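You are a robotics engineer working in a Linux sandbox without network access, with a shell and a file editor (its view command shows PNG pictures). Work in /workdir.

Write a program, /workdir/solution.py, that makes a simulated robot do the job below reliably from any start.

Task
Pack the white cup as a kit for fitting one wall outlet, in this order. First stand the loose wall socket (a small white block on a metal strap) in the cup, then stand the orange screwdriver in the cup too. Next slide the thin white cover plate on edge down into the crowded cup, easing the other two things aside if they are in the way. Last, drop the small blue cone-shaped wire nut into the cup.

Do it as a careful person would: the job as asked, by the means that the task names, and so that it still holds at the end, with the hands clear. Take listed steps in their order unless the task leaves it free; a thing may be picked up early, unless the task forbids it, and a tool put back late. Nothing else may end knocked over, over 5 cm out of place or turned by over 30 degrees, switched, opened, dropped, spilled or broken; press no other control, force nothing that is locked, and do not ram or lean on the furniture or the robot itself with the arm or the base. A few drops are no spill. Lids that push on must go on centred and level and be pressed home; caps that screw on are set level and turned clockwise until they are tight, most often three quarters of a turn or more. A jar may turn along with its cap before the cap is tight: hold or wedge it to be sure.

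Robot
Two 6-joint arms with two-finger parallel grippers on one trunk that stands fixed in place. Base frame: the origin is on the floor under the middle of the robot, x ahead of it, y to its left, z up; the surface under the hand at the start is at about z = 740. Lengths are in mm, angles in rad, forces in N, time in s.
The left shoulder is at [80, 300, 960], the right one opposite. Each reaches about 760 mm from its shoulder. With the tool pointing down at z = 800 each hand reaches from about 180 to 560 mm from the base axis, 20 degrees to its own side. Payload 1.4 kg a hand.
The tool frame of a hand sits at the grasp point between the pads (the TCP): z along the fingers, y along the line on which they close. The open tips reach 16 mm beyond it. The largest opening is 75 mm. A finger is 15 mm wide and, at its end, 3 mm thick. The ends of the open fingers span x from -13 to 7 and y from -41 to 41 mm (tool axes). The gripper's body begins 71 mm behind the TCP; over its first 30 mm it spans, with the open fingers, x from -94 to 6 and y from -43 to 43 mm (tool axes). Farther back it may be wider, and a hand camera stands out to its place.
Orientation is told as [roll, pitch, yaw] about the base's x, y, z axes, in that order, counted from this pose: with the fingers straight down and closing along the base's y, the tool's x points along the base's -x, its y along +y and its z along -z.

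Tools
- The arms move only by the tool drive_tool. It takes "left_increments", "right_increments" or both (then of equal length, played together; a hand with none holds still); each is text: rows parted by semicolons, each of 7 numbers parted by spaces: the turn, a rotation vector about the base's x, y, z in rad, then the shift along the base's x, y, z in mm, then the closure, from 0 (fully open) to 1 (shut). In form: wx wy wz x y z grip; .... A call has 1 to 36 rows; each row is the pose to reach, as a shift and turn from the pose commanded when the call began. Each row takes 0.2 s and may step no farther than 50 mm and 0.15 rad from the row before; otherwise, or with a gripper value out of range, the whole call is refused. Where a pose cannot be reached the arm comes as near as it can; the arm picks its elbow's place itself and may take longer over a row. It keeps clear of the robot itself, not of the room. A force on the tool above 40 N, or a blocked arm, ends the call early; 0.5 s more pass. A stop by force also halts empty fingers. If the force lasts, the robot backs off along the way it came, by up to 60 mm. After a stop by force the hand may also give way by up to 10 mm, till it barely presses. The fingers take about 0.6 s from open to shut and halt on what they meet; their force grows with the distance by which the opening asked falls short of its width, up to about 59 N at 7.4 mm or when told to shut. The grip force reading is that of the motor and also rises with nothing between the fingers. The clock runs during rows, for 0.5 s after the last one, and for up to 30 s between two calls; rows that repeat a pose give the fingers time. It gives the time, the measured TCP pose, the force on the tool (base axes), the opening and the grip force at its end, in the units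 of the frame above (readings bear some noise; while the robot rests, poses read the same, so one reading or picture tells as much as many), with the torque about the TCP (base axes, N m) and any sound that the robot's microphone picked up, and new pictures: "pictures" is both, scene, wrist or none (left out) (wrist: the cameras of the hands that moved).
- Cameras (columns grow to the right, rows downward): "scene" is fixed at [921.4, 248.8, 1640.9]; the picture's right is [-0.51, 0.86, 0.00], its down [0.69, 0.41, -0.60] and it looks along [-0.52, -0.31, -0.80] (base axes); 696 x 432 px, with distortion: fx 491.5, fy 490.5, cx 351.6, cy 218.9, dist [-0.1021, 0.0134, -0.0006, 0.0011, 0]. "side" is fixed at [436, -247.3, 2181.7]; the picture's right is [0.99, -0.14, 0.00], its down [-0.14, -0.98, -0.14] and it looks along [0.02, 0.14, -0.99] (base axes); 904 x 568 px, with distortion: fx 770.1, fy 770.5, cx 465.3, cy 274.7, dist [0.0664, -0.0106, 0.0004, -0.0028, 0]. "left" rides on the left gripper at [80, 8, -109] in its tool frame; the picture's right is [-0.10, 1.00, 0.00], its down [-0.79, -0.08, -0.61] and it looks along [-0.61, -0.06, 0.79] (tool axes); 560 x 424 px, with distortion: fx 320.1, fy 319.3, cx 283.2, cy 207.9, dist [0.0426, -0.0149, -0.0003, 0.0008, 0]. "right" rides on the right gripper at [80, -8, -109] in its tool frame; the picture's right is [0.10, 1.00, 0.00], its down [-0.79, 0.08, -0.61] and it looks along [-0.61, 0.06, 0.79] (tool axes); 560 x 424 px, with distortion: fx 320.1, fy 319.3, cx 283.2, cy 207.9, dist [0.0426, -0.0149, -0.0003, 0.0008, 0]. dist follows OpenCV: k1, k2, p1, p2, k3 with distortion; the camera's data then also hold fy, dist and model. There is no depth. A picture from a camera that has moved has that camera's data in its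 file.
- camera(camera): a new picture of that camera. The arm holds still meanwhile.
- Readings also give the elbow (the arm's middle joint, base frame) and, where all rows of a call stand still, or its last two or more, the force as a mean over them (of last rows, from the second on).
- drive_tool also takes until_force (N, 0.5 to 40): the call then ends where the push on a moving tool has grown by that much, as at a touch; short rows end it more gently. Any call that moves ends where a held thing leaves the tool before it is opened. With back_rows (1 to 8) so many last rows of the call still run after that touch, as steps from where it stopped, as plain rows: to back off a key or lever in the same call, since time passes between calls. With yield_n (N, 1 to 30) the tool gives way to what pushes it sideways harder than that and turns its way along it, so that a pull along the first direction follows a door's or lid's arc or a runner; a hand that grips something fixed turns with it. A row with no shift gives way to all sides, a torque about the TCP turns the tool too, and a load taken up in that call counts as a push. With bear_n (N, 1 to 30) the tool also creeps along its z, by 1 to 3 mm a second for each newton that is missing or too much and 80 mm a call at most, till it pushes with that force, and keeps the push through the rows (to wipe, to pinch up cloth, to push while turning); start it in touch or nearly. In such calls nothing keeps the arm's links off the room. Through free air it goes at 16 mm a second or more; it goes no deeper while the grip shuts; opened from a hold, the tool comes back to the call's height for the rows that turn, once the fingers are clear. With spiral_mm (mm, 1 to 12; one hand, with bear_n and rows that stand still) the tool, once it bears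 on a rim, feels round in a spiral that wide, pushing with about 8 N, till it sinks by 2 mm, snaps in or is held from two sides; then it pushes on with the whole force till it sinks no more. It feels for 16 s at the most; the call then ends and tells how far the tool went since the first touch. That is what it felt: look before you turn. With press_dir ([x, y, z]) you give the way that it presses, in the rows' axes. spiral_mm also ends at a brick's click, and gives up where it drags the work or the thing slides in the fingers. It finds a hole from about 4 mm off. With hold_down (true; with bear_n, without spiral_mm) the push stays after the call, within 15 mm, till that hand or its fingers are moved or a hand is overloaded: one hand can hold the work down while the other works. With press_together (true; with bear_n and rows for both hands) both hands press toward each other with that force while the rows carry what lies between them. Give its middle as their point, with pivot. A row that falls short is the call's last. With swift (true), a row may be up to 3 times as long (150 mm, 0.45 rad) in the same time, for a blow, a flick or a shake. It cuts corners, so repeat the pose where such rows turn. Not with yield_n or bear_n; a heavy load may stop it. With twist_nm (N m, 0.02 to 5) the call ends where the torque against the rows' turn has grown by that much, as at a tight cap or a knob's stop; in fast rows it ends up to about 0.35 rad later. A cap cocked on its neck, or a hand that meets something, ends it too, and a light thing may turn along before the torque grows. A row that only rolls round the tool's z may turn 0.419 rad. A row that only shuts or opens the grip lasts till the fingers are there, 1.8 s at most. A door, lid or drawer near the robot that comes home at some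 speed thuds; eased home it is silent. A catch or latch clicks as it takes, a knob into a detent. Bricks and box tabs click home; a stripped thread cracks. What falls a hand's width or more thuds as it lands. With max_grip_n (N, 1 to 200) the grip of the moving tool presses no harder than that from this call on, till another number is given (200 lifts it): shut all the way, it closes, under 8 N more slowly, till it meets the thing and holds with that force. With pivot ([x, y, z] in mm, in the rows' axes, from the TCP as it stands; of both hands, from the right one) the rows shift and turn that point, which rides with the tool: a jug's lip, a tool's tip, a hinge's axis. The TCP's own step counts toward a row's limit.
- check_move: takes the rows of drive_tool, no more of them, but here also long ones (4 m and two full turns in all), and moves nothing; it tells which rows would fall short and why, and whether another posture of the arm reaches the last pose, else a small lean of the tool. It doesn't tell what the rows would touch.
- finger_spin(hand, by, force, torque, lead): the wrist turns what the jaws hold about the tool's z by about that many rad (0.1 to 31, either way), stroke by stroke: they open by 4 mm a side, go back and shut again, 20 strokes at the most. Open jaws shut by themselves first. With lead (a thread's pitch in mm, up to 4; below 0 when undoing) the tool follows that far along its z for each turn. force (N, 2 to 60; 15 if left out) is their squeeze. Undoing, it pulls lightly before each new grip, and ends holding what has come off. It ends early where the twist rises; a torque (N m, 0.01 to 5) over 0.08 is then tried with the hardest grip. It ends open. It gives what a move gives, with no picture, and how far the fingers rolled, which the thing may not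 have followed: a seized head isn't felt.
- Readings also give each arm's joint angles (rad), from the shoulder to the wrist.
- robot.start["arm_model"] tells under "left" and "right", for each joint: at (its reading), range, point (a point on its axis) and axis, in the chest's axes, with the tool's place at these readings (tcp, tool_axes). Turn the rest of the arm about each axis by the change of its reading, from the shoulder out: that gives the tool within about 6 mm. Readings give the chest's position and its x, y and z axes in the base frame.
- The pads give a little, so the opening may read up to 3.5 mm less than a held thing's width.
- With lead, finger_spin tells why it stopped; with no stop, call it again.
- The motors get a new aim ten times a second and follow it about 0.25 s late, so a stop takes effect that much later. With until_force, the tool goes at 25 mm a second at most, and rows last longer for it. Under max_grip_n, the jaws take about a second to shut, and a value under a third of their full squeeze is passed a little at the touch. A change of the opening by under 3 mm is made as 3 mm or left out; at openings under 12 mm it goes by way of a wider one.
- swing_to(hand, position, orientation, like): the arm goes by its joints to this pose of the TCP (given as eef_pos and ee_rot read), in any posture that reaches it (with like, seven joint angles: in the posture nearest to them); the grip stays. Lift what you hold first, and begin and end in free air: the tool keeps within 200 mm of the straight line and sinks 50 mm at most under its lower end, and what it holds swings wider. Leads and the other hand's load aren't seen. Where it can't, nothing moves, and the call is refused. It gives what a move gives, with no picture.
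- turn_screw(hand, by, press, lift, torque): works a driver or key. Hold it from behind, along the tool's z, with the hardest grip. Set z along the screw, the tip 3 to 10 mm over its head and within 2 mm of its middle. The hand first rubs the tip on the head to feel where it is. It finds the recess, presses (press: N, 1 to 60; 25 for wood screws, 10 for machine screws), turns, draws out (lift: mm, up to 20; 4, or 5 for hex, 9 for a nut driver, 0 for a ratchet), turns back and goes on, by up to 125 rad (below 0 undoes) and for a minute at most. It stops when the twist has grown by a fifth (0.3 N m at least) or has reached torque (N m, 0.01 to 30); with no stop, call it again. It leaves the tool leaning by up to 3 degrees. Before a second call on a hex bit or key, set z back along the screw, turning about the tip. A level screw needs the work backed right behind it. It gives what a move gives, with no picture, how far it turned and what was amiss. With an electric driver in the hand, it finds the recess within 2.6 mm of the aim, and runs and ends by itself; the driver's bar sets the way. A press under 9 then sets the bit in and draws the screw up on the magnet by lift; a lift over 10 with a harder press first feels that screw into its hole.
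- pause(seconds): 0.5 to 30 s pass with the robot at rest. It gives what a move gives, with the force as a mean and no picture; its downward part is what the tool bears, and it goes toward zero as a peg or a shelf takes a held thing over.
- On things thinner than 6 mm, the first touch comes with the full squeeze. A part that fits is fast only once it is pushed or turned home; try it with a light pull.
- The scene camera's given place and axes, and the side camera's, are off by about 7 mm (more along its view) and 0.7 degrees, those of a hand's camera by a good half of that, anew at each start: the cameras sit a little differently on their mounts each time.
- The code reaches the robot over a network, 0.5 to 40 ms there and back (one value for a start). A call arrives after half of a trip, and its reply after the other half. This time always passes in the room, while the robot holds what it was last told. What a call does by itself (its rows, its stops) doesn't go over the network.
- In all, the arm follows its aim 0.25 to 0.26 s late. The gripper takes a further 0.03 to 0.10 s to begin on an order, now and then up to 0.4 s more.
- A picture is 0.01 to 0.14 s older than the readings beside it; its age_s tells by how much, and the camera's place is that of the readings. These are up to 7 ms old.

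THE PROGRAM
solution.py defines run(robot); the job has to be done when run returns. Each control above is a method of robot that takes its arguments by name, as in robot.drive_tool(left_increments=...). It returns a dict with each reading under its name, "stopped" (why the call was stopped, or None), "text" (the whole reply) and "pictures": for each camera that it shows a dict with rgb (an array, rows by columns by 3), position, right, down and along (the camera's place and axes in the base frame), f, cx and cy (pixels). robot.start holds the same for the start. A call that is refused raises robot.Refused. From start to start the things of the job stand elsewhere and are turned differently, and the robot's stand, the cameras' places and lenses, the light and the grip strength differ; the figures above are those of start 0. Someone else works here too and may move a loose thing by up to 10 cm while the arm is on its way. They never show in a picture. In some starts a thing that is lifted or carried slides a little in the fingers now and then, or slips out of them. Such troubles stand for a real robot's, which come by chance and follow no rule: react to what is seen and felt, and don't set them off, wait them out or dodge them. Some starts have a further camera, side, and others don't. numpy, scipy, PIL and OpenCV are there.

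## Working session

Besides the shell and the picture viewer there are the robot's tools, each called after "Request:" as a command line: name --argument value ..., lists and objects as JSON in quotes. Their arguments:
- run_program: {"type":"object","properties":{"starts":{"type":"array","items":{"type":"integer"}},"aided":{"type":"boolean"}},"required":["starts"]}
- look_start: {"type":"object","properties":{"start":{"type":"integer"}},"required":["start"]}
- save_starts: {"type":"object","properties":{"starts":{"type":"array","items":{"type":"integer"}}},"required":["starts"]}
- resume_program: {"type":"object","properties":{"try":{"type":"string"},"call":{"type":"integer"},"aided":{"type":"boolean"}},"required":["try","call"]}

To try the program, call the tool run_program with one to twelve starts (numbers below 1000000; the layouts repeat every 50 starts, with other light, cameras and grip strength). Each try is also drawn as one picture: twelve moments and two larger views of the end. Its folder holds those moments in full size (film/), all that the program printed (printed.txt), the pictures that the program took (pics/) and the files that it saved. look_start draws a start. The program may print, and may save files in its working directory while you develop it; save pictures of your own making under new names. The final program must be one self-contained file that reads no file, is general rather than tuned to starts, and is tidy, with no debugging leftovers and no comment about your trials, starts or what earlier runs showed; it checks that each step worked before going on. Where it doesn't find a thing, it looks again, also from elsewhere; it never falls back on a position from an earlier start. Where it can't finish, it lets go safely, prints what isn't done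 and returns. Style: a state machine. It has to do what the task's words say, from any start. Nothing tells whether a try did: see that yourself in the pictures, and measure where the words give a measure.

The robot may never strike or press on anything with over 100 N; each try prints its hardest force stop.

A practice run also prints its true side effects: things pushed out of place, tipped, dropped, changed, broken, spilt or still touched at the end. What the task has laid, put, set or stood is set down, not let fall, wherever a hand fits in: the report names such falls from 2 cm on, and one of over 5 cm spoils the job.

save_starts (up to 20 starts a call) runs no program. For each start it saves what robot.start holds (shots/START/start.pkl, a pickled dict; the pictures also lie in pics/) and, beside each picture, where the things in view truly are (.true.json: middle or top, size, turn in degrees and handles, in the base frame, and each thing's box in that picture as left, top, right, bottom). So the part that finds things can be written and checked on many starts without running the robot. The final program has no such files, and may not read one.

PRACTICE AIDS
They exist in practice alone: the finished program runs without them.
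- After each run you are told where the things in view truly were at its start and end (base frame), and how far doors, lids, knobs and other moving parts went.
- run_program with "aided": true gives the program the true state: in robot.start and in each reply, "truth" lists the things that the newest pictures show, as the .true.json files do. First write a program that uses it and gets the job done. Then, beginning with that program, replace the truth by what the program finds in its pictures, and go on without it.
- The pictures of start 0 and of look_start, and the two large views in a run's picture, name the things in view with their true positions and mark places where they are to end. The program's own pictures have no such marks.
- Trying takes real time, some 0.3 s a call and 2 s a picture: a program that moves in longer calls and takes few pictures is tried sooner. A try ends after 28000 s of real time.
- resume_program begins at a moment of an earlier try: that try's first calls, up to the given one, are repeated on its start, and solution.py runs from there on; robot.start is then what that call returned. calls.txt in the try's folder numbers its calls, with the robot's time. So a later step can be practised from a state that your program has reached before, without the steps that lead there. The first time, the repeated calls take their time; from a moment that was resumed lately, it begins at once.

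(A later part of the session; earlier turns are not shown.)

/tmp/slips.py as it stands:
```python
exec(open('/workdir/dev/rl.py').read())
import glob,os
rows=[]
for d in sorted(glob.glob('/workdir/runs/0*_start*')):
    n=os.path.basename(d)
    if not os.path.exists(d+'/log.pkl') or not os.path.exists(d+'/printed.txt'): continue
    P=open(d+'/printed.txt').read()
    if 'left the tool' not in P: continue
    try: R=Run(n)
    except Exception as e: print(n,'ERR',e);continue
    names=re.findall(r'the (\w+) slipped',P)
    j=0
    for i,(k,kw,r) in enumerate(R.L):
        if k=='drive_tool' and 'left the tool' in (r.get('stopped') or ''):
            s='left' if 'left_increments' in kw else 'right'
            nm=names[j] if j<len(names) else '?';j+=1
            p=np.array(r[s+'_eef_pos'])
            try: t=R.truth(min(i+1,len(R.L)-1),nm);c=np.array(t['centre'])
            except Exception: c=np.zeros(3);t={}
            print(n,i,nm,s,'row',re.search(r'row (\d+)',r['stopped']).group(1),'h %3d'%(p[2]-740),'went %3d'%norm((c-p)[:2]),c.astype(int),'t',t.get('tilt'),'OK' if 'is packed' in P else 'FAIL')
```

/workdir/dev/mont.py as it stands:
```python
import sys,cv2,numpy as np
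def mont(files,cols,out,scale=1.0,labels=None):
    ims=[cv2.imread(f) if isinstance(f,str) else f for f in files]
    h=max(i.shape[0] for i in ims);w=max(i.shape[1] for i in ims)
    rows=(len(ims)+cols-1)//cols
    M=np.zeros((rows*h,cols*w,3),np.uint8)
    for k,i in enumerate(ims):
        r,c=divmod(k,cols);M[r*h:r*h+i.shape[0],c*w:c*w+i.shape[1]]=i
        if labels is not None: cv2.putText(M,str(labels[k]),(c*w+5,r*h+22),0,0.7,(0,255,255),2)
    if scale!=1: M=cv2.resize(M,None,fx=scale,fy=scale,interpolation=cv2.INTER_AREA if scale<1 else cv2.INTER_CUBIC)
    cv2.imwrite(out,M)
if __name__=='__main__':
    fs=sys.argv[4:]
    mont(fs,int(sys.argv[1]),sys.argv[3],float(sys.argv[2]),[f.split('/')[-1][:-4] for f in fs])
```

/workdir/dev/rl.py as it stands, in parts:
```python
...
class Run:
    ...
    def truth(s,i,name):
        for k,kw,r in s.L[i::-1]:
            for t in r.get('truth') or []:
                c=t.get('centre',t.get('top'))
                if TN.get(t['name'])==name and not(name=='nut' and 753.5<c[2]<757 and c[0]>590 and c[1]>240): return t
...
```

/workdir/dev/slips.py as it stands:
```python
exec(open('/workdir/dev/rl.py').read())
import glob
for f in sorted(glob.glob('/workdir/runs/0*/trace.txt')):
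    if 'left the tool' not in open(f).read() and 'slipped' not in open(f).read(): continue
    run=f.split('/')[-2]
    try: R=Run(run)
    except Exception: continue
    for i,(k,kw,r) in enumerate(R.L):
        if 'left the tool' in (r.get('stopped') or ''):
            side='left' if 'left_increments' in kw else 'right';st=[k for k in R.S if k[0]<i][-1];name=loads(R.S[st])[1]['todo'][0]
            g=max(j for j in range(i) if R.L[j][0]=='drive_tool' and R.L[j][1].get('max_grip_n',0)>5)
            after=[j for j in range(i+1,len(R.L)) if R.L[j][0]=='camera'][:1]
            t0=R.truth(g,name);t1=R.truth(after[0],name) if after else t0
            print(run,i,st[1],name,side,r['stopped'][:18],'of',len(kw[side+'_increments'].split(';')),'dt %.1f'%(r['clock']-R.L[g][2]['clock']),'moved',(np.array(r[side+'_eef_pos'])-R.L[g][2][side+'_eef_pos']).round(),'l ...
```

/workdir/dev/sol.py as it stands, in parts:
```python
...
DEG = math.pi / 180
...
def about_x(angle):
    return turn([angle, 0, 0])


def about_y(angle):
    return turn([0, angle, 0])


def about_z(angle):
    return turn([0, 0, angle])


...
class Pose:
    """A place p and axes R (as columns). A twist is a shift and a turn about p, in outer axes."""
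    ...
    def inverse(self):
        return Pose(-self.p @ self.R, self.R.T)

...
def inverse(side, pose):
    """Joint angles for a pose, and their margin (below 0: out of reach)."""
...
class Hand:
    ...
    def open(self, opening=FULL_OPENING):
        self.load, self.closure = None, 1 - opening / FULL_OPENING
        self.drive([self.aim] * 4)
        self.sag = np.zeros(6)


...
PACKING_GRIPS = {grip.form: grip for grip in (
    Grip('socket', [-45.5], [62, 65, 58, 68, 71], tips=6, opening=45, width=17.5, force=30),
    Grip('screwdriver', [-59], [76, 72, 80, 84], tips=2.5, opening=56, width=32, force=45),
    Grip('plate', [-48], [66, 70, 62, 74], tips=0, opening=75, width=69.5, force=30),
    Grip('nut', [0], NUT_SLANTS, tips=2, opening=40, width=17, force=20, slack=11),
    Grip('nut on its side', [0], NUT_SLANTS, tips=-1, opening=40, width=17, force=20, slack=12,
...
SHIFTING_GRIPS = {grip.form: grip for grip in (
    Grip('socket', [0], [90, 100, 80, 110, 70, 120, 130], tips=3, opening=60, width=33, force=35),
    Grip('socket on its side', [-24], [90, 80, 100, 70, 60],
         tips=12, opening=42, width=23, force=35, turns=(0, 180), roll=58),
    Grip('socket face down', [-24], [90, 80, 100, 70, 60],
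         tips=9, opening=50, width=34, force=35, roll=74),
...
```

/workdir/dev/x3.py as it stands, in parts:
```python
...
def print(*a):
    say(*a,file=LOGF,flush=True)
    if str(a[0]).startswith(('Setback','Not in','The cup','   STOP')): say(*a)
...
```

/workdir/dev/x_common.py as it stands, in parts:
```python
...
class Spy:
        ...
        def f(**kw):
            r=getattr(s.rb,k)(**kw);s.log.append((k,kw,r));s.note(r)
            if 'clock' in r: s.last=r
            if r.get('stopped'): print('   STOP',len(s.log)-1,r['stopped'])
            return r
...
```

```bash
cd /workdir; python3 - <<'E'
s=open('dev/slips.py').read()
s=s.replace("            side='left'","            if not [k for k in R.S if k[0]<i]: continue\n            side='left'")
open('dev/slips.py','w').write(s)
E
python3 dev/slips.py 2>&1 | tail -n +14 | cut -c1-170; cat dev/rl.py; for r in 061_start7055 061_start7441 061_start7002 061_start7220 061_start7110; do echo $r; grep -n "left the tool" runs/$r/calls.txt | cut -c1-220; done; head -c 600 runs/061_start7055/calls.txt
```

```text
035_start1004 115 grasp plate left stopped in row 5 ( of 5 dt 2.3 moved [ 7. -0. 62.] land [4. 3. 0.] tilt 0
035_start1019 23 carry socket left stopped in row 7 ( of 30 dt 4.0 moved [ 61. -55.  94.] land [ 95. -78.  -1.] tilt 0
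037_start2006 175 grasp nut left stopped in row 2 ( of 5 dt 0.9 moved [ 2.  1. 26.] land [10.  2. -1.] tilt 0
037_start2012 21 grasp socket left stopped in row 5 ( of 5 dt 2.2 moved [ 0. -0. 63.] land [ 0. -2. -1.] tilt 0
037_start2015 56 grasp screwdriver right stopped in row 5 ( of 5 dt 2.2 moved [ 1. -0. 61.] land [-32. -22.  -7.] tilt 173
037_start2027 68 grasp screwdriver right stopped in row 4 ( of 5 dt 2.0 moved [-1.  0. 45.] land [-6. -1.  0.] tilt 0
037_start2030 54 grasp screwdriver right stopped in row 5 ( of 5 dt 2.0 moved [ 3.  2. 57.] land [20. -2.  1.] tilt 43
038_start3017 73 carry socket left stopped in row 6 ( of 29 dt 3.8 moved [  3. -48. 105.] land [ 65. -16.   3.] tilt 90
038_start3017 85 grasp socket left stopped in row 5 ( of 5 dt 2.2 moved [-2.  1. 55.] land [-5.  0. -1.] tilt 90
038_start3032 135 grasp plate left stopped in row 5 ( of 5 dt 2.6 moved [-2.  5. 51.] land [-4.  5.  0.] tilt 0
041_start45 131 grasp plate left stopped in row 5 ( of 5 dt 2.5 moved [-6.  4. 59.] land [-5.  6.  0.] tilt 0
041_start45 148 grasp plate left stopped in row 5 ( of 5 dt 2.1 moved [-6.  3. 62.] land [-4.  4.  0.] tilt 0
048_start4027 44 carry socket left stopped in row 7 ( of 31 dt 3.7 moved [ 74. -75. 111.] land [119. -18.  -1.] tilt 0
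048_start4045 21 shift socket left stopped in row 1 ( of 19 dt 3.2 moved [-1.  1. 62.] land [ 8. -2. -1.] tilt 0
048_start4045 35 grasp socket left stopped in row 5 ( of 5 dt 1.8 moved [ 0.  1. 54.] land [-4. -5. -1.] tilt 0
050_start4004 124 grasp plate left stopped in row 5 ( of 5 dt 1.7 moved [ 8.  0. 56.] land [ 1.  3. -1.] tilt 0
050_start4035 23 grasp socket left stopped in row 6 ( of 6 dt 1.7 moved [ 3.  2. 49.] land [ 0.  3. -1.] tilt 0
050_start4035 115 shift plate left stopped in row 5 ( of 36 dt 4.2 moved [-12.  -3. 153.] land [-48.  -3.   0.] tilt 0
062_start7055 42 grasp socket left stopped in row 5 ( of 5 dt 2.0 moved [ 1.  0. 59.] land [ 1.  6. -1.] tilt 0
062_start7055 56 grasp socket left stopped in row 5 ( of 5 dt 2.6 moved [ 1. -1. 61.] land [ 1. 26. -1.] tilt 0
062_start7055 78 stand_socket socket left stopped in row 5 ( of 5 dt 21.0 moved [  82. -213.  188.] land [ 117. -165.   27.] tilt 50
062_start7441 50 grasp screwdriver right stopped in row 5 ( of 5 dt 1.6 moved [ 1.  1. 56.] land [ 1. -2. -1.] tilt 0
062_start7441 64 grasp screwdriver right stopped in row 5 ( of 5 dt 2.6 moved [ 1.  0. 58.] land [-4. 23. -4.] tilt 101
"""helpers to read practice logs"""
import sys,pickle;sys.path.insert(0,'/workdir/dev')
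exec(open('/workdir/dev/sol.py').read());exec(open('/workdir/dev/x_common.py').read())
from mont import mont
def overlay(pic,v,rows,pad=25,size=420,dots=True,box=None):
    px,n=v.edges(rows);a=v.agreement(rows,px,n,v.field(0));sh=v.shows(rows[:,:3])
    h,w=pic['rgb'].shape[:2]
    lo=np.clip(px.min(0)-pad,0,[w-20,h-20]).astype(int);hi=np.clip(px.max(0)+pad,lo+20,[w,h]).astype(int)
    if box: lo,hi=np.array(box[:2]),np.array(box[2:])
    im=(255*(pic['rgb'][lo[1]:hi[1],lo[0]:hi[0],::-1]/255)**.7).astype(np.uint8);k=size/max(im.shape[:2])
    im=cv2.resize(im,None,fx=k,fy=k,interpolation=cv2.INTER_CUBIC)
    for p,s,q in zip((px-lo+.5)*k-.5,a,sh):
        if dots: cv2.circle(im,(int(round(p[0])),int(round(p[1]))),1,(255,0,0) if not q else (0,220,0) if s>.4 else (0,200,255) if s>-.2 else (0,0,255),-1)
    return im
def rdp(r,s):
    a,p,y=r[s+'_ee_rot'];return Pose(r[s+'_eef_pos'],about_z(y)@about_y(p)@about_x(a)@FINGERS_DOWN)
class Run:
    def __init__(s,name):
        s.name=name;s.L=pickle.load(open('/workdir/runs/%s/log.pkl'%name,'rb'));s.S=pickle.load(open('/workdir/runs/%s/snaps.pkl'%name,'rb'));s.T=open('/workdir/runs/%s/trace.txt'%name).read().split('\n')
    def state(s,i):
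        k=[k for k in s.S if k[0]<=i][-1];return loads(s.S[k])
    def hand(s,side,i):
        _,J,H,*_=s.state(i);h=Hand.__new__(Hand);h.__dict__.update(H[side]);h.bench=J['bench'];h.J=J
        for k,kw,r in s.L[:i+1]:
            if k=='drive_tool': h.take_readings(r)
            if k=='camera' and kw['camera']==side: h.picture=r['pictures'][side];h.read=camera_pose(h.picture)@h.given_mount.inverse()
        return h
    def truth(s,i,name):
        for k,kw,r in s.L[i::-1]:
            for t in r.get('truth') or []:
                c=t.get('centre',t.get('top'))
                if TN.get(t['name'])==name and not(name=='nut' and 753.5<c[2]<757 and c[0]>590 and c[1]>240): return t
    def calls(s,tag):
        return [int(l.split()[0][1:]) for l in s.T if l.strip().startswith('#') and l.split()[1]==tag]
    def name_at(s,i): return s.state(i)[1]['todo'][0]
061_start7055
061_start7441
061_start7002
061_start7220
061_start7110
1 3.7 s drive_tool
2 7.3 s drive_tool
3 7.3 s camera
4 9.1 s camera
5 15.1 s drive_tool
6 15.1 s camera
7 19.8 s drive_tool
8 19.8 s camera
9 24.4 s drive_tool
10 26.4 s drive_tool
11 26.5 s camera
12 29.6 s drive_tool
13 29.6 s camera
14 31.6 s drive_tool
15 31.6 s camera
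16 33.5 s drive_tool
17 34.7 s drive_tool
18 37.4 s drive_tool
19 38.9 s drive_tool
20 41.3 s drive_tool
21 42.4 s drive_tool
22 43.1 s drive_tool
23 44.6 s drive_tool
24 45.4 s drive_tool
25 46.9 s drive_tool
26 48.4 s drive_tool
27 50.4 s drive_tool
28 50.4 s camera
29 52.0 s drive_tool
30 52.0 s camera
31 53.7 s drive_too
```

```bash
cd /workdir; cat > dev/t_meet.py <<'E'
exec(open('/workdir/dev/rl.py').read())
grip=PACKING_GRIPS['screwdriver'];sg=SHIFTING_GRIPS['screwdriver']
grasp = Pose(R=about_x(math.pi)) @ Pose([-62, 0, -4], grip.grasps[0].R)
def reach(thing,load):
    return min(inverse('right', thing @ load.inverse())[1],*(inverse('left', thing @ grasp @ Pose([0, 0, -back]))[1] for back in (0, 70)))
for gi in (0,1,2,4,6,9):
    load=sg.grasps[gi].inverse()
    print('grasp',gi)
    for z in (880,910,940,970,1010):
        row=[]
        for x in (380,410,440,470,500,530):
            b=max(((reach(Pose([x,y,z],about_z(yaw*DEG)@about_y(tip*DEG)@about_x(math.pi/2)),load),tip,yaw,y) for tip in range(0,181,15) for yaw in (-30,-15,0,15,30) for y in (-40,0,40)))
            row.append('%.2f(%d,%d,%d)'%b)
        print(z,*row)
E
time python3 dev/t_meet.py; sed -n 1,225p dev/src/02_shapes.py | grep -n "BENCH\|CLUTTER\|def \|^[A-Z_]* = " ; grep -n "BENCH =" -A3 dev/src/*
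```

```text
grasp 0
880 0.17(120,0,40) 0.21(105,0,40) 0.24(75,0,40) 0.28(75,0,0) 0.31(45,0,40) 0.33(30,0,40)
910 0.24(90,0,40) 0.27(75,0,40) 0.30(75,0,0) 0.31(45,0,40) 0.34(30,0,40) 0.33(30,0,40)
940 0.32(90,0,0) 0.33(75,0,0) 0.34(45,0,40) 0.36(30,0,40) 0.36(15,0,40) 0.35(15,0,40)
970 0.38(60,0,0) 0.37(45,0,40) 0.38(30,0,40) 0.37(15,0,40) 0.37(15,0,40) 0.35(15,0,40)
1010 0.40(45,0,0) 0.41(30,0,40) 0.38(30,0,40) 0.38(15,0,40) 0.37(15,0,40) 0.35(0,0,40)
grasp 1
880 -0.01(180,15,40) 0.05(165,15,40) 0.05(15,-15,0) 0.12(15,-15,0) 0.21(15,-15,-40) 0.19(15,-15,-40)
910 0.05(165,15,40) 0.05(165,15,40) 0.12(15,-15,0) 0.18(15,-15,-40) 0.23(15,0,40) 0.23(15,0,40)
940 0.12(15,0,-40) 0.20(15,0,-40) 0.23(15,0,0) 0.23(15,0,40) 0.23(15,0,0) 0.23(15,0,40)
970 0.17(15,-15,0) 0.21(15,-15,-40) 0.23(15,0,40) 0.23(15,0,40) 0.23(15,0,0) 0.23(15,0,40)
1010 0.27(0,-15,-40) 0.30(0,-15,-40) 0.26(0,-15,-40) 0.29(0,0,40) 0.31(0,0,40) 0.29(0,0,40)
grasp 2
880 0.10(180,15,0) 0.10(180,15,-40) 0.09(180,15,-40) 0.11(165,15,0) 0.11(150,15,40) 0.12(135,15,40)
910 0.12(180,15,-40) 0.10(180,15,-40) 0.11(165,15,0) 0.11(150,15,40) 0.11(150,15,40) 0.15(15,0,40)
940 0.12(180,15,-40) 0.12(165,15,0) 0.11(165,15,0) 0.12(15,0,40) 0.17(15,0,40) 0.19(0,-15,-40)
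970 0.13(165,15,0) 0.12(165,15,0) 0.16(15,0,40) 0.20(15,0,40) 0.21(0,-15,-40) 0.19(15,-15,-40)
1010 0.27(0,-15,-40) 0.30(0,-15,-40) 0.26(0,-15,-40) 0.23(0,-15,-40) 0.21(15,-15,-40) 0.19(30,-15,-40)
grasp 4
880 0.43(60,0,0) 0.44(60,0,0) 0.43(45,0,0) 0.45(45,0,0) 0.43(45,0,0) 0.45(30,0,0)
910 0.47(60,0,0) 0.44(60,0,0) 0.48(45,0,0) 0.45(45,0,0) 0.47(30,0,0) 0.45(30,0,0)
940 0.47(60,0,0) 0.47(45,0,0) 0.48(45,0,0) 0.49(30,0,0) 0.47(30,0,0) 0.45(30,0,0)
970 0.47(60,0,0) 0.51(45,0,0) 0.48(45,0,0) 0.50(30,0,0) 0.50(15,0,0) 0.47(15,0,0)
1010 0.56(45,0,0) 0.51(45,0,0) 0.53(30,0,0) 0.50(30,0,0) 0.50(15,0,0) 0.47(15,0,0)
grasp 6
880 0.01(180,15,0) 0.10(180,15,0) 0.17(180,15,-40) 0.16(180,15,-40) 0.15(180,15,-40) 0.11(180,30,40)
910 0.10(180,15,0) 0.15(180,15,-40) 0.17(180,15,-40) 0.16(180,15,-40) 0.15(180,15,-40) 0.14(165,15,-40)
940 0.16(180,15,-40) 0.19(180,30,40) 0.17(180,15,-40) 0.16(180,15,-40) 0.15(180,15,-40) 0.13(165,15,-40)
970 0.22(180,30,40) 0.19(180,30,40) 0.17(180,15,-40) 0.16(180,15,-40) 0.17(165,15,-40) 0.13(165,30,40)
1010 0.22(180,30,40) 0.19(180,30,40) 0.18(165,30,40) 0.18(165,15,-40) 0.17(165,15,-40) 0.13(165,30,40)
grasp 9
880 0.49(105,15,-40) 0.49(90,15,-40) 0.49(90,15,-40) 0.48(75,15,-40) 0.47(75,15,-40) 0.49(60,15,0)
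910 0.49(90,15,-40) 0.49(90,15,-40) 0.49(90,15,-40) 0.48(75,15,-40) 0.47(45,15,0) 0.49(45,15,0)
940 0.49(90,15,-40) 0.49(90,15,-40) 0.48(75,15,-40) 0.48(75,15,-40) 0.47(45,15,0) 0.49(45,15,0)
970 0.49(90,15,-40) 0.48(75,15,-40) 0.48(75,15,-40) 0.48(75,15,-40) 0.48(30,15,0) 0.49(45,15,0)
1010 0.49(75,15,-40) 0.48(75,15,-40) 0.48(75,15,-40) 0.46(60,15,-40) 0.48(30,15,0) 0.49(45,15,0)
11:def stroke(start, end, count, sign, plane=LIGHT):
18:def arc(centre, radius, start, end, count, sign, plane=LIGHT):
25:def placed(outline, pose):
29:def rounded_box(centre, length, width, radius, sign, spacing):
41:def flanks(low, high, eye, count, sign, plane=LIGHT):
51:def collar(z, radius, eye, count, sign, plane=LIGHT):
56:def dome(z, radius, eye, start, end, count):
64:def dark_box(centre, half, eye):
76:Z_ALONG_X = Pose(R=about_y(math.pi / 2))
77:PLATE_EDGES = np.vstack([rounded_box([0, 0, 0.7], 114, 70, 3, 1, 5.5)]
79:SOCKET_FACES = np.vstack([rounded_box([x, 0, 11.3], 27.7, 32.6, 3, 1, 3.5) for x in (-19.3, 19.3)])
80:SOCKET_STRAP = np.vstack([stroke([38 * s, y, 7.2], [51 * s, y, 7.2], 3, 0)
83:SOCKET_SCREWS = placed(np.vstack([arc([x, -1.8, 16], 3.6, 0, 2 * math.pi, 8, 1)
85:CUP_RIM = np.vstack([arc([0, 0, 0], 41.0, 0, 2 * math.pi, 40, -0.6),
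87:MOUTH = CUP_RIM[:40, :3] + UP * (RIM - FLOOR)
88:NUT_CONE = np.vstack([arc(UP * z, radius, 0, 2 * math.pi, 12, 0)[:, :3]
90:NUT_BODIES = {'nut': NUT_CONE + UP * 12.5,
94:def plate_outline(eye):
98:def plate_silhouette(eye):
107:def socket_outline(eye):
111:def rolled_socket_outline(roll):
113:    def outline(eye):
122:def cup_outline(eye):
127:def driver_outline(eye):
138:def finger_outline(opening):
149:def gripper_hulls(opening):
160:    def __init__(self, outline, height, half, proof, pattern=None, repeat=None):
169:SHAPES = {
182:FORMS = {'cup': ['cup'], 'socket': ['socket', 'socket on its side', 'socket face down'],
186:FOOT = {'socket': [52, 0, 7.2], 'screwdriver': [102, 0, 0], 'plate': [57, 0, 0], 'nut': [0, 0, 0]}
187:STANDING = np.array([[0.0, 0, -1], [0, -1, 0], [-1, 0, 0]])
190:def stood(name, foot, lean=(0, 0)):
196:def stances(name):
213:    def __init__(self, colour, corners, yaws, bulk):
218:CLUTTER = {
dev/src/03_vision.py:5:BENCH = np.array([[200.0, -520.0], [800.0, 700.0]])
dev/src/03_vision.py-6-CELL = 2.0
dev/src/03_vision.py-7-FAINT_SLOPE = 0.012
dev/src/03_vision.py-8-FAINT_NEAR = 0.04       # seen from close by, mere shading is as steep as this
real	0m4.496s
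user	0m4.578s
sys	0m0.020s
```

```bash
cd /workdir; cat dev/t_plan.py; sed -n 122,225p dev/src/02_shapes.py; grep -n "def find_in_fingers" -A62 dev/src/03_vision.py
```

```text
exec(open('/workdir/dev/rl.py').read())
from truths import truth
import time,os
def mkh(k,b):
    h=Hand.__new__(Hand);h.side=k;h.bench=b;h.missed=[];return h
def ERR(b,s):
    if os.environ.get('SEED'):
        r=np.random.default_rng(int(os.environ['SEED'])*100+s);b.state[:20]+=r.normal(size=20)*np.r_[ERROR_SPREAD,ERROR_SPREAD]
N={'cup':'cup','socket':'socket','plate':'plate','screwdriver':'driver','nut':'nut'}
print(inverse('left',resting_pose('left')),hand_gap([CHEST],resting_pose('left'),75))
for s in map(int,sys.argv[1:]) if len(sys.argv)>1 else range(40):
    T=truth(s);P={n:Pose([*T[k][0][:2],SHAPES[n].height],about_z(T[k][1]+(math.pi/2 if n in('plate','socket') else 0))) for n,k in N.items()}
    j=Job.__new__(Job);j.bench=b=Bench();ERR(b,s);j.hands={k:mkh(k,b) for k in SIDES};j.left,j.right=j.hands.values();j.packed={};j.todo=list(ORDER)
    for n,p in P.items(): b.put(n,p)
    b.clutter['tape']=Pose(T['tape'][0])
    if 'laser' in T: b.clutter['laser level']=Pose(T['laser'][0],about_z(T['laser'][1]))
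    j.near_edge=min(footprint(n,p)[:,0].min() for n,p in P.items() if n!='cup');j.facing=outward('left',P['cup'].p);j.side=max((1,-1),key=j.room_for_handle)
    out='%2d cup %d,%d side %+d'%(s,*P['cup'].p[:2],j.side);W=[0];j.trace=lambda t,w:W.__setitem__(0,w)
    for n in ORDER:
        try: j.choose();out+=' | %s %.2f %s%s'%(n[:3],W[0],j.pick.side[0],' ->%d,%d'%tuple(j.spot.p[:2]) if j.spot else '')
        except Trouble as e: out+=' | %s NONE'%n
        b.known.discard(n);j.todo.pop(0)
        if n=='screwdriver': w=heading(j.side*HANDLE_BEARING);j.packed[n]=stood(n,-30*w,27.5*w)
    print(out,flush=True)
def cup_outline(eye):
    return np.vstack([CUP_RIM, flanks((-104, 39.8), (-20, 43.6), eye, 12, 0),
                      collar(-5.7, 49.0, eye, 12, 0), collar(-110, 39.0, eye, 8, 0)])


def driver_outline(eye):
    eye = Z_ALONG_X.inverse() @ eye
    return placed(np.vstack([
        dome(-86.5, 15.8, eye, -0.7, 0.7, 5), flanks((-94, 15.2), (-87, 16.4), eye, 2, 1, WARMTH),
        collar(-86, 16.3, eye, 6, -1, WARMTH), flanks((-83, 16.4), (-52, 16.4), eye, 8, -1),
        flanks((-50, 16.3), (-25, 13.4), eye, 7, -1), collar(-22, 13.0, eye, 6, 1, WARMTH),
        flanks((-18, 12.4), (-5, 13.3), eye, 4, 1, WARMTH), dome(-7, 13.5, eye, 1.75, 2.45, 3),
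        dome(-7, 13.5, eye, -2.45, -1.75, 3), flanks((12, 2.8), (85, 2.8), eye, 6, 0),
        flanks((90, 2.8), (99, 2.6), eye, 3, -1)]), Z_ALONG_X)


def finger_outline(opening):
    parts = []
    for s in (1, -1):
        tip, knee, root, inner_tip, inner_root = np.array(
            [[7.5, 1.6, 12.5], [7.8, 6.1, -14], [8, 23, -56], [-4.2, -0.7, 12], [-46, 0.5, -35]]
        ) * [1, s, 1] + [0, s * opening / 2, 0]
        parts += [stroke(tip, knee, 8, s), stroke(knee, root, 14, s),
                  stroke(inner_tip, inner_root, 14, -s)]
    return np.vstack(parts)


def gripper_hulls(opening):
    """Convex parts that together cover what a hand's camera sees of its own gripper."""
    finger = np.array([[8, 1.6, 14], [8, 6, -14], [8, 25, -56], [8, 25, -70], [-60, 0, -50],
                       [-4, -0.6, 13], [7, -0.2, 14]])
    rail = np.array([[x, y, z] for x, z in ((8, -62), (-50, -56), (8, -100)) for y in (-60, 60)])
    return [rail] + [finger * [1, s, 1] + [0, s * opening / 2, 0] for s in (1, -1)]


class Shape:
    """What is known of a thing: its outline, how it rests, and how much room it takes."""

    def __init__(self, outline, height, half, proof, pattern=None, repeat=None):
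        self.outline = outline      # as seen from a point in the thing's own axes
        self.height = height        # of its origin when it rests on the table
        self.half = np.array(half)  # half its length and width, and its top over the table
        self.proof = proof          # the least score of a sighting that is believed
        self.pattern = pattern      # the level part of the outline, to search by
        self.repeat = repeat        # the turn after which it looks the same


SHAPES = {
    'cup': Shape(cup_outline, RIM, (49, 49, 122), 0.45, CUP_RIM, 1e-3),
    'socket': Shape(socket_outline, TABLE + 12.3, (52, 19, 25), 0.58, SOCKET_FACES, math.pi),
    'plate': Shape(plate_outline, TABLE + 3, (57, 35, 6), 0.56, PLATE_EDGES, math.pi),
    'screwdriver': Shape(driver_outline, TABLE + 15, (102, 17, 32), 0.55, repeat=2 * math.pi),
    'nut': Shape(None, TABLE + 11, (12, 12, 25), 0.4),
    'socket on its side': Shape(rolled_socket_outline(-math.pi / 2), TABLE + 16.5, (52, 13, 33),
                                0.58, repeat=2 * math.pi),
    'socket face down': Shape(rolled_socket_outline(math.pi), TABLE + 12.3, (52, 17, 25),
                              0.58, repeat=math.pi),
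    'nut on its side': Shape(None, TABLE + 6, (13, 9, 16), 0.4, repeat=math.pi),
}
# The forms in which each thing may rest on the table: as it is at first, or after a fall.
FORMS = {'cup': ['cup'], 'socket': ['socket', 'socket on its side', 'socket face down'],
         'screwdriver': ['screwdriver'], 'plate': ['plate'], 'nut': ['nut', 'nut on its side']}

# The cup's axes: x away from the left shoulder, z up from its floor.
FOOT = {'socket': [52, 0, 7.2], 'screwdriver': [102, 0, 0], 'plate': [57, 0, 0], 'nut': [0, 0, 0]}
STANDING = np.array([[0.0, 0, -1], [0, -1, 0], [-1, 0, 0]])


def stood(name, foot, lean=(0, 0)):
    """A thing with its foot on a place in the cup, leaning toward x and y by so many degrees."""
    axes = turn(np.array([-lean[1], lean[0], 0]) * DEG) @ STANDING
    return Pose(foot, axes) @ Pose(FOOT[name]).inverse()


def stances(name):
    """The ways in which a thing may have come to rest in the cup."""
    if name == 'socket':
        yaws = range(-30, 31, 10)
        poses = [stood(name, (17 - 1.3 * lean, 0, 0), (lean, 0)) for lean in range(2, 43, 5)]
    elif name == 'screwdriver':
        yaws = range(0, 360, 8)
        poses = [stood(name, (28 - 2.05 * lean, 0, 0), (lean, 0)) for lean in (12, 20, 28)]
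    else:
        yaws = range(-40, 41, 8)
        poses = [stood(name, (-4, 0, 0), (lean, 0)) for lean in range(-8, 11, 2)]
    return [Pose(R=about_z(yaw * DEG)) @ pose for yaw in yaws for pose in poses]


class Clutter:
    """A thing to keep off: its colour, the corners of what has that colour, and its bulk."""

    def __init__(self, colour, corners, yaws, bulk):
        self.colour, self.corners, self.yaws = colour, corners, yaws
        self.bulk = bulk            # parts, as half length, half width, border and height


CLUTTER = {
    'laser level': Clutter('green', np.vstack([lattice((-51, 51), (-29, 29), (12,)),
                                               lattice((-45, 45), (-24, 24), (93,))]),
                           np.arange(0, 180, 45) * DEG,
                           [(47, 24, 6, 96), (30, 30, 9, 60), (54, 29, 6, 14), (8, 0, 14, 108)]),
    'tape': Clutter('red', np.vstack([arc(UP * z, 50, 0, 2 * math.pi, 16, 0)[:, :3]
                                      for z in (0, 30)]), (0,), [(0, 0, 51, 31)]),
}
365:def find_in_fingers(view, name, guess, aside):
366-    """Fit a thing that the fingers are coming to, in the tool's axes."""
367-    poses = [guess.turned_about(guess @ [(guess.inverse().p)[0], 0, 0],
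368-                                about_y(tip * DEG) @ about_z(swing * DEG))
369-             for tip in range(-28, 29, 4) for swing in (0, -4, 4)]
370-    steps = np.arange(-16, 17, 2)
371-    shifts = lattice(steps, steps[abs(steps) <= aside], steps)
372-    return fit(view, aloft(name), best_match(view, aloft(name), poses, shifts, 2, 10),
373-               (4, 2, 4, 2, 6, 2))
374-
375-
376-def find_held(view, name, tool, held):
377-    """Fit a held thing that is seen from the side: as it was gripped, unless it has slid."""
378-    sightings = []
379-    for swing, slip in ((6, 8), (39, 22)):
380-        poses = [tool @ held.turned_about(np.zeros(3), about_y(tip * DEG))
381-                 for tip in range(-swing, swing + 1, 3)]
382-        steps = np.arange(-slip, slip + 1, 2)
383-        guess = best_match(view, aloft(name), poses, lattice(steps, (0,), steps), play=12)
384-        sightings.append(fit(view, aloft(name), guess, (4, 1.5, 4, 1, 2.5, 1.5), (3, 2, 2)))
385-    gripped, slid = sightings
386-    return slid if slid.score > gripped.score + 0.06 else gripped
387-
388-
389-def find_in_cup(view, name):
390-    """Fit a thing that stands in the cup, in the cup's axes."""
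391-    near = bearing(view.pose.p)
392-    view.clear *= 1 - view.cover(np.vstack([arc(UP * z, 49, near - 1.6, near + 1.6, 12, 0)[:, :3]
393-                                            for z in (0, RIM - FLOOR)])) * (1 - view.cover(MOUTH))
394-    steps = (-4, -2, 0, 2, 4)
395-    guess = best_match(view, aloft(name), stances(name), lattice(steps, steps, (0,)))
396-    return fit(view, aloft(name), guess, (3, 3, 2, 3, 3, 3), (3, 2, 2))
397-
398-
399-def fit_silhouette(view, pixels, corners, start, yaws):
400-    """The pose on the table at which a convex body best covers a patch of pixels."""
401-    patch = np.zeros(view.clear.shape, np.uint8)
402-    cv2.fillConvexPoly(patch, cv2.convexHull(pixels.astype(np.int32)), 1)
403-    patch, clear = patch[::2, ::2], view.clear[::2, ::2] > 0
404-
405-    def pose(state):
406-        return Pose([state[0], state[1], TABLE], about_z(state[2]))
407-
408-    def misfit(state):
409-        cover = np.zeros(patch.shape, np.uint8)
410-        hull = cv2.convexHull((view.project(pose(state) @ corners) * 4).astype(np.int32))
411-        cv2.fillConvexPoly(cover, hull, 1, shift=3)
412-        return ((cover != patch) & clear).sum() / patch.sum()
413-
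414-    def descend(state):
415-        for step in (16, 16, 8, 8, 8, 4, 4, 4, 2, 2, 1):
416-            moves = np.vstack([np.zeros(3), np.eye(3), -np.eye(3)]) * [step, step, step * DEG]
417-            state = min(state + moves, key=misfit)
418-        return state
419-
420-    best = min((descend(np.r_[start[:2], yaw]) for yaw in yaws), key=misfit)
421-    return pose(best), misfit(best)
422-
423-
424-def find_clutter(view, name):
425-    """Where a thing stands that the hands must keep off, if the picture shows it well."""
426-    kind = CLUTTER[name]
427-    patches = [blob for blob in blobs(view, kind.colour, TABLE + kind.corners[:, 2].mean(),
```

```bash
cd /workdir; cat > dev/t_w4.py <<'E'
exec(open('/workdir/dev/rl.py').read())
import glob
for f in sorted(glob.glob('/workdir/runs/0[3-6]*/log.pkl')):
    run=f.split('/')[-2]
    try: R=Run(run)
    except Exception: continue
    out=[]
    for i,(k,kw,r) in enumerate(R.L):
        if k=='drive_tool' and kw.get('max_grip_n',0)==45:
            side='left' if 'left_increments' in kw else 'right'
            try: t=R.truth(i,'screwdriver')
            except Exception: t=None
            out.append('%s%.1f(%s)'%(side[0],r[side+'_opening'],t and t['tilt']))
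    if any(o[0]=='r' for o in out): print(run,*out[:7])
E
python3 dev/t_w4.py; grep -n "def aloft" -A14 dev/src/03_vision.py; grep -n "^def fit(" -A52 dev/src/03_vision.py;  grep -n "^def best_match" -A25 dev/src/03_vision.py
```

```text
030_start35 r26.5(1) l30.2(92)
034_start31 r26.7(0) l31.0(89)
035_start1001 r25.9(9) l30.7(96)
035_start1004 r26.6(0) l31.7(89)
035_start1007 r25.5(9) l29.9(98)
035_start1010 r26.6(0) l31.5(89)
035_start1013 r25.7(16) l30.4(99)
035_start1016 r26.6(1) l31.3(90)
035_start1019 r26.6(0) l31.5(90)
035_start1025 r26.6(2) l30.8(93)
035_start1028 r26.7(0) l32.1(87)
035_start1034 r26.6(0) l31.5(89)
037_start1037 r26.4(0) l31.7(89)
037_start2000 r26.4(2) l31.2(90)
037_start2003 r26.4(0) l31.7(87)
037_start2006 r26.7(0) l32.3(87)
037_start2009 r26.7(0) l31.6(87)
037_start2012 r26.6(1) l30.8(92)
037_start2015 r26.8(1) r26.6(173) l30.4(85)
037_start2018 r26.6(0) l31.3(89)
037_start2021 r26.5(0) l31.9(88)
037_start2024 r26.6(1) l31.2(89)
037_start2027 r26.7(0) r26.7(0) l32.5(87)
037_start2030 r26.2(3) r26.9(43) l31.8(60)
038_start3002 r26.5(0) l31.6(87)
038_start3005 r27.0(0) l31.7(90)
038_start3008 r26.2(1) l31.2(91)
038_start3011 r26.4(2) l31.5(90)
038_start3014 r26.6(2) l31.4(90)
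038_start3017 r25.7(11) l30.0(95)
038_start3020 r26.5(1) l31.5(90)
038_start3023 r26.6(115) l31.9(28)
038_start3026 r26.7(173) l31.9(89)
038_start3032 r26.7(1) l31.7(88)
038_start3035 r26.5(48) l30.9(57)
041_start40 r26.4(0) l31.6(90)
041_start45 r26.9(0) l31.2(90)
048_start40 r26.6(0) l31.8(89)
048_start4000 r26.5(0) l31.2(90)
048_start4027 r26.6(0) l30.7(94)
048_start4033 r26.6(0) l29.7(80)
048_start4040 r26.8(3) l31.7(87)
048_start4041 r26.7(0) l31.7(89)
048_start4042 r26.6(22) l30.2(109)
048_start4043 r26.7(0) l30.9(93)
048_start4045 r27.0(0) l31.5(89)
048_start4047 r26.7(0) l31.6(90)
048_start4049 r26.6(0) l31.6(88)
050_start2000 r26.6(1) l31.2(90)
050_start3008 r26.6(0) l31.5(89)
050_start4004 r26.5(0) l31.9(89)
050_start4035 r26.5(0) l30.3(92)
050_start4040 r26.5(0) l31.2(91)
055_start5613 r26.6(0) l31.9(89)
055_start5826 r26.7(0) l31.5(88)
055_start6090 r26.6(0) l32.0(89)
062_start7055 r26.3(0) l30.2(94)
062_start7276 r26.6(0) l31.5(88)
062_start7441 r25.8(7) r26.2(4) r26.0(100) l27.0(144) l26.8(143) l26.8(145) l26.8(144)
066_start6090 r26.6(0) l31.7(89)
356:def aloft(name):
357-    """A thing's outline for when it may be seen against any background."""
358-    def outline(eye):
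359-        rows = plate_silhouette(eye) if name == 'plate' else SHAPES[name].outline(eye)
360-        rows[rows[:, 7] == LIGHT, 6] *= 0.3
361-        return rows
362-    return outline
363-
364-
365-def find_in_fingers(view, name, guess, aside):
366-    """Fit a thing that the fingers are coming to, in the tool's axes."""
367-    poses = [guess.turned_about(guess @ [(guess.inverse().p)[0], 0, 0],
368-                                about_y(tip * DEG) @ about_z(swing * DEG))
369-             for tip in range(-28, 29, 4) for swing in (0, -4, 4)]
370-    steps = np.arange(-16, 17, 2)
166:def fit(view, outline, guess, spread, reaches=(5, 4, 3, 2.5, 2, 2)):
167-    """Draw a pose onto the picture's edges; spread is how far (mm, degrees) it may be off."""
168-    pose, prior = guess, np.diag((np.array(spread) * [1, 1, 1, DEG, DEG, DEG]) ** -2.0)
169-    for reach in reaches:
170-        rows = outline_at(view, outline, pose)
171-        pixels, normals = view.edges(rows)
172-        offsets = np.arange(-reach, reach + 0.1, 0.25)
173-        line = pixels + offsets[:, None, None] * normals
174-        sideways = normals[:, ::-1] * [1.5, -1.5]
175-        strength = sum(view.agreement(rows, line + k * sideways, normals) for k in (-1, 0, 1)) / 3
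176-        peaks = np.zeros_like(strength)
177-        peaks[1:-1] = strength[1:-1] * ((strength[1:-1] >= strength[2:])
178-                                        & (strength[1:-1] >= strength[:-2]))
179-        best = (peaks * np.exp(-0.5 * (offsets / reach) ** 2)[:, None]).argmax(0)
180-        trust = np.clip(peaks[best, np.arange(len(rows))] / 0.02, 0, 1) * view.shows(rows[:, :3])
181-        trust *= (0.7 + 0.3 * np.abs(rows[:, 6])) * np.where(rows[:, 7] == LIGHT, 1, 0.7)
182-        pull = np.stack([((view.project(rows[:, :3] + axis * 0.1) - pixels) * normals).sum(1) * 10
183-                         for axis in np.eye(3)], 1)
184-        design = np.c_[pull, np.cross(rows[:, :3] - pose.p, pull)]
185-        step = np.zeros(6)
186-        for soft in (reach, reach / 2, 0.7, 0.7):
187-            weights = trust ** 2 / (1 + ((offsets[best] - design @ step) / soft) ** 2) / 0.7 ** 2
188-            information = design.T * weights @ design + prior
189-            step = np.linalg.solve(information, design.T @ (weights * offsets[best])
190-                                   - prior @ guess.twist_to(pose))
191-        pose = pose.twisted(step)
192-    rows = outline_at(view, outline, pose)
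193-    shown = view.shows(rows[:, :3])
194-    score = view.agreement(rows, *view.edges(rows), view.field(0)).sum() / max(shown.sum(), 20)
195-    covariance = np.linalg.inv(information)
196-    covariance[:3, :3] += np.outer(pose.p - view.pose.p, pose.p - view.pose.p) * SIZE_DOUBT ** 2
197-    return Sighting(pose, covariance, score, shown.mean())
198-
199-
200-def bench_grid(window, height):
201-    xs, ys = (np.arange(window[0][k], window[1][k], CELL) for k in (0, 1))
202-    return np.dstack([*np.meshgrid(xs, ys), np.full((len(ys), len(xs)), height)])
203-
204-
205-def pattern_guesses(view, shape, window):
206-    """Resting poses at which a level pattern best matches the picture, seen from above."""
207-    height = shape.height + shape.pattern[:, 2].mean()
208-    margin = shape.half[0] + 10
209-    grid = bench_grid(window + [[-margin], [margin]], height)
210-    pixels = view.project(grid)
211-    clear = cv2.erode(sample(view.clear, pixels), np.ones((3, 3)))
212-    fineness = view.focal[0] * CELL / max(view.pose.p[2] - height, 60.0)
213-    light = cv2.GaussianBlur(view.planes[..., LIGHT], (0, 0), max(0.3, fineness / 2))
214-    field = directions(slopes(cv2.GaussianBlur(sample(light, pixels), (0, 0), 0.7)))
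215-    field = cv2.GaussianBlur(field * clear[..., None], (0, 0), 0.9)
216-    half = int(margin / CELL)
217-    best, best_yaw = np.full(clear.shape, -1.0), np.zeros(clear.shape)
218-    for yaw in np.arange(0, shape.repeat, 7.5 * DEG):
132:def best_match(view, outline, poses, shifts, blur=1.3, play=math.inf):
133-    """Of some poses, each tried with all these shifts, the one that fits best.
134-
135-    Shifts longer than the play count as less likely.
136-    """
137-    scores = []
138-    for pose in poses:
139-        rows = outline_at(view, outline, pose)
140-        pixels = view.project(rows[:, :3] + shifts[:, None])
141-        agreement = view.agreement(rows, pixels, view.edges(rows)[1], view.field(blur))
142-        scores.append(agreement @ (0.7 + 0.3 * np.abs(rows[:, 6])) - ((shifts / play) ** 2).sum(1))
143-    which, where = np.unravel_index(np.argmax(scores), np.shape(scores))
144-    return poses[which] + shifts[where]
145-
146-
147-def slide(view, outline, poses, across, along):
148-    """Of some poses, shifted across and along the line of sight, the one that fits best."""
149-    sight = poses[0].p - view.pose.p
150-    steps = max(2, min(10, round(across * view.focal[0] / norm(sight) / 2)))
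151-    axes = [view.pose.R[:, 0] * across, view.pose.R[:, 1] * across, sight / norm(sight) * along]
152-    grid = np.linspace(-1, 1, 2 * steps + 1)
153-    return best_match(view, outline, poses, lattice(grid, grid, np.linspace(-1, 1, 7)) @ axes)
154-
155-
156-def swivel(view, outline, pose, reach):
157-    """Turn a pose about the camera, by up to so many pixels, to where it fits best."""
```

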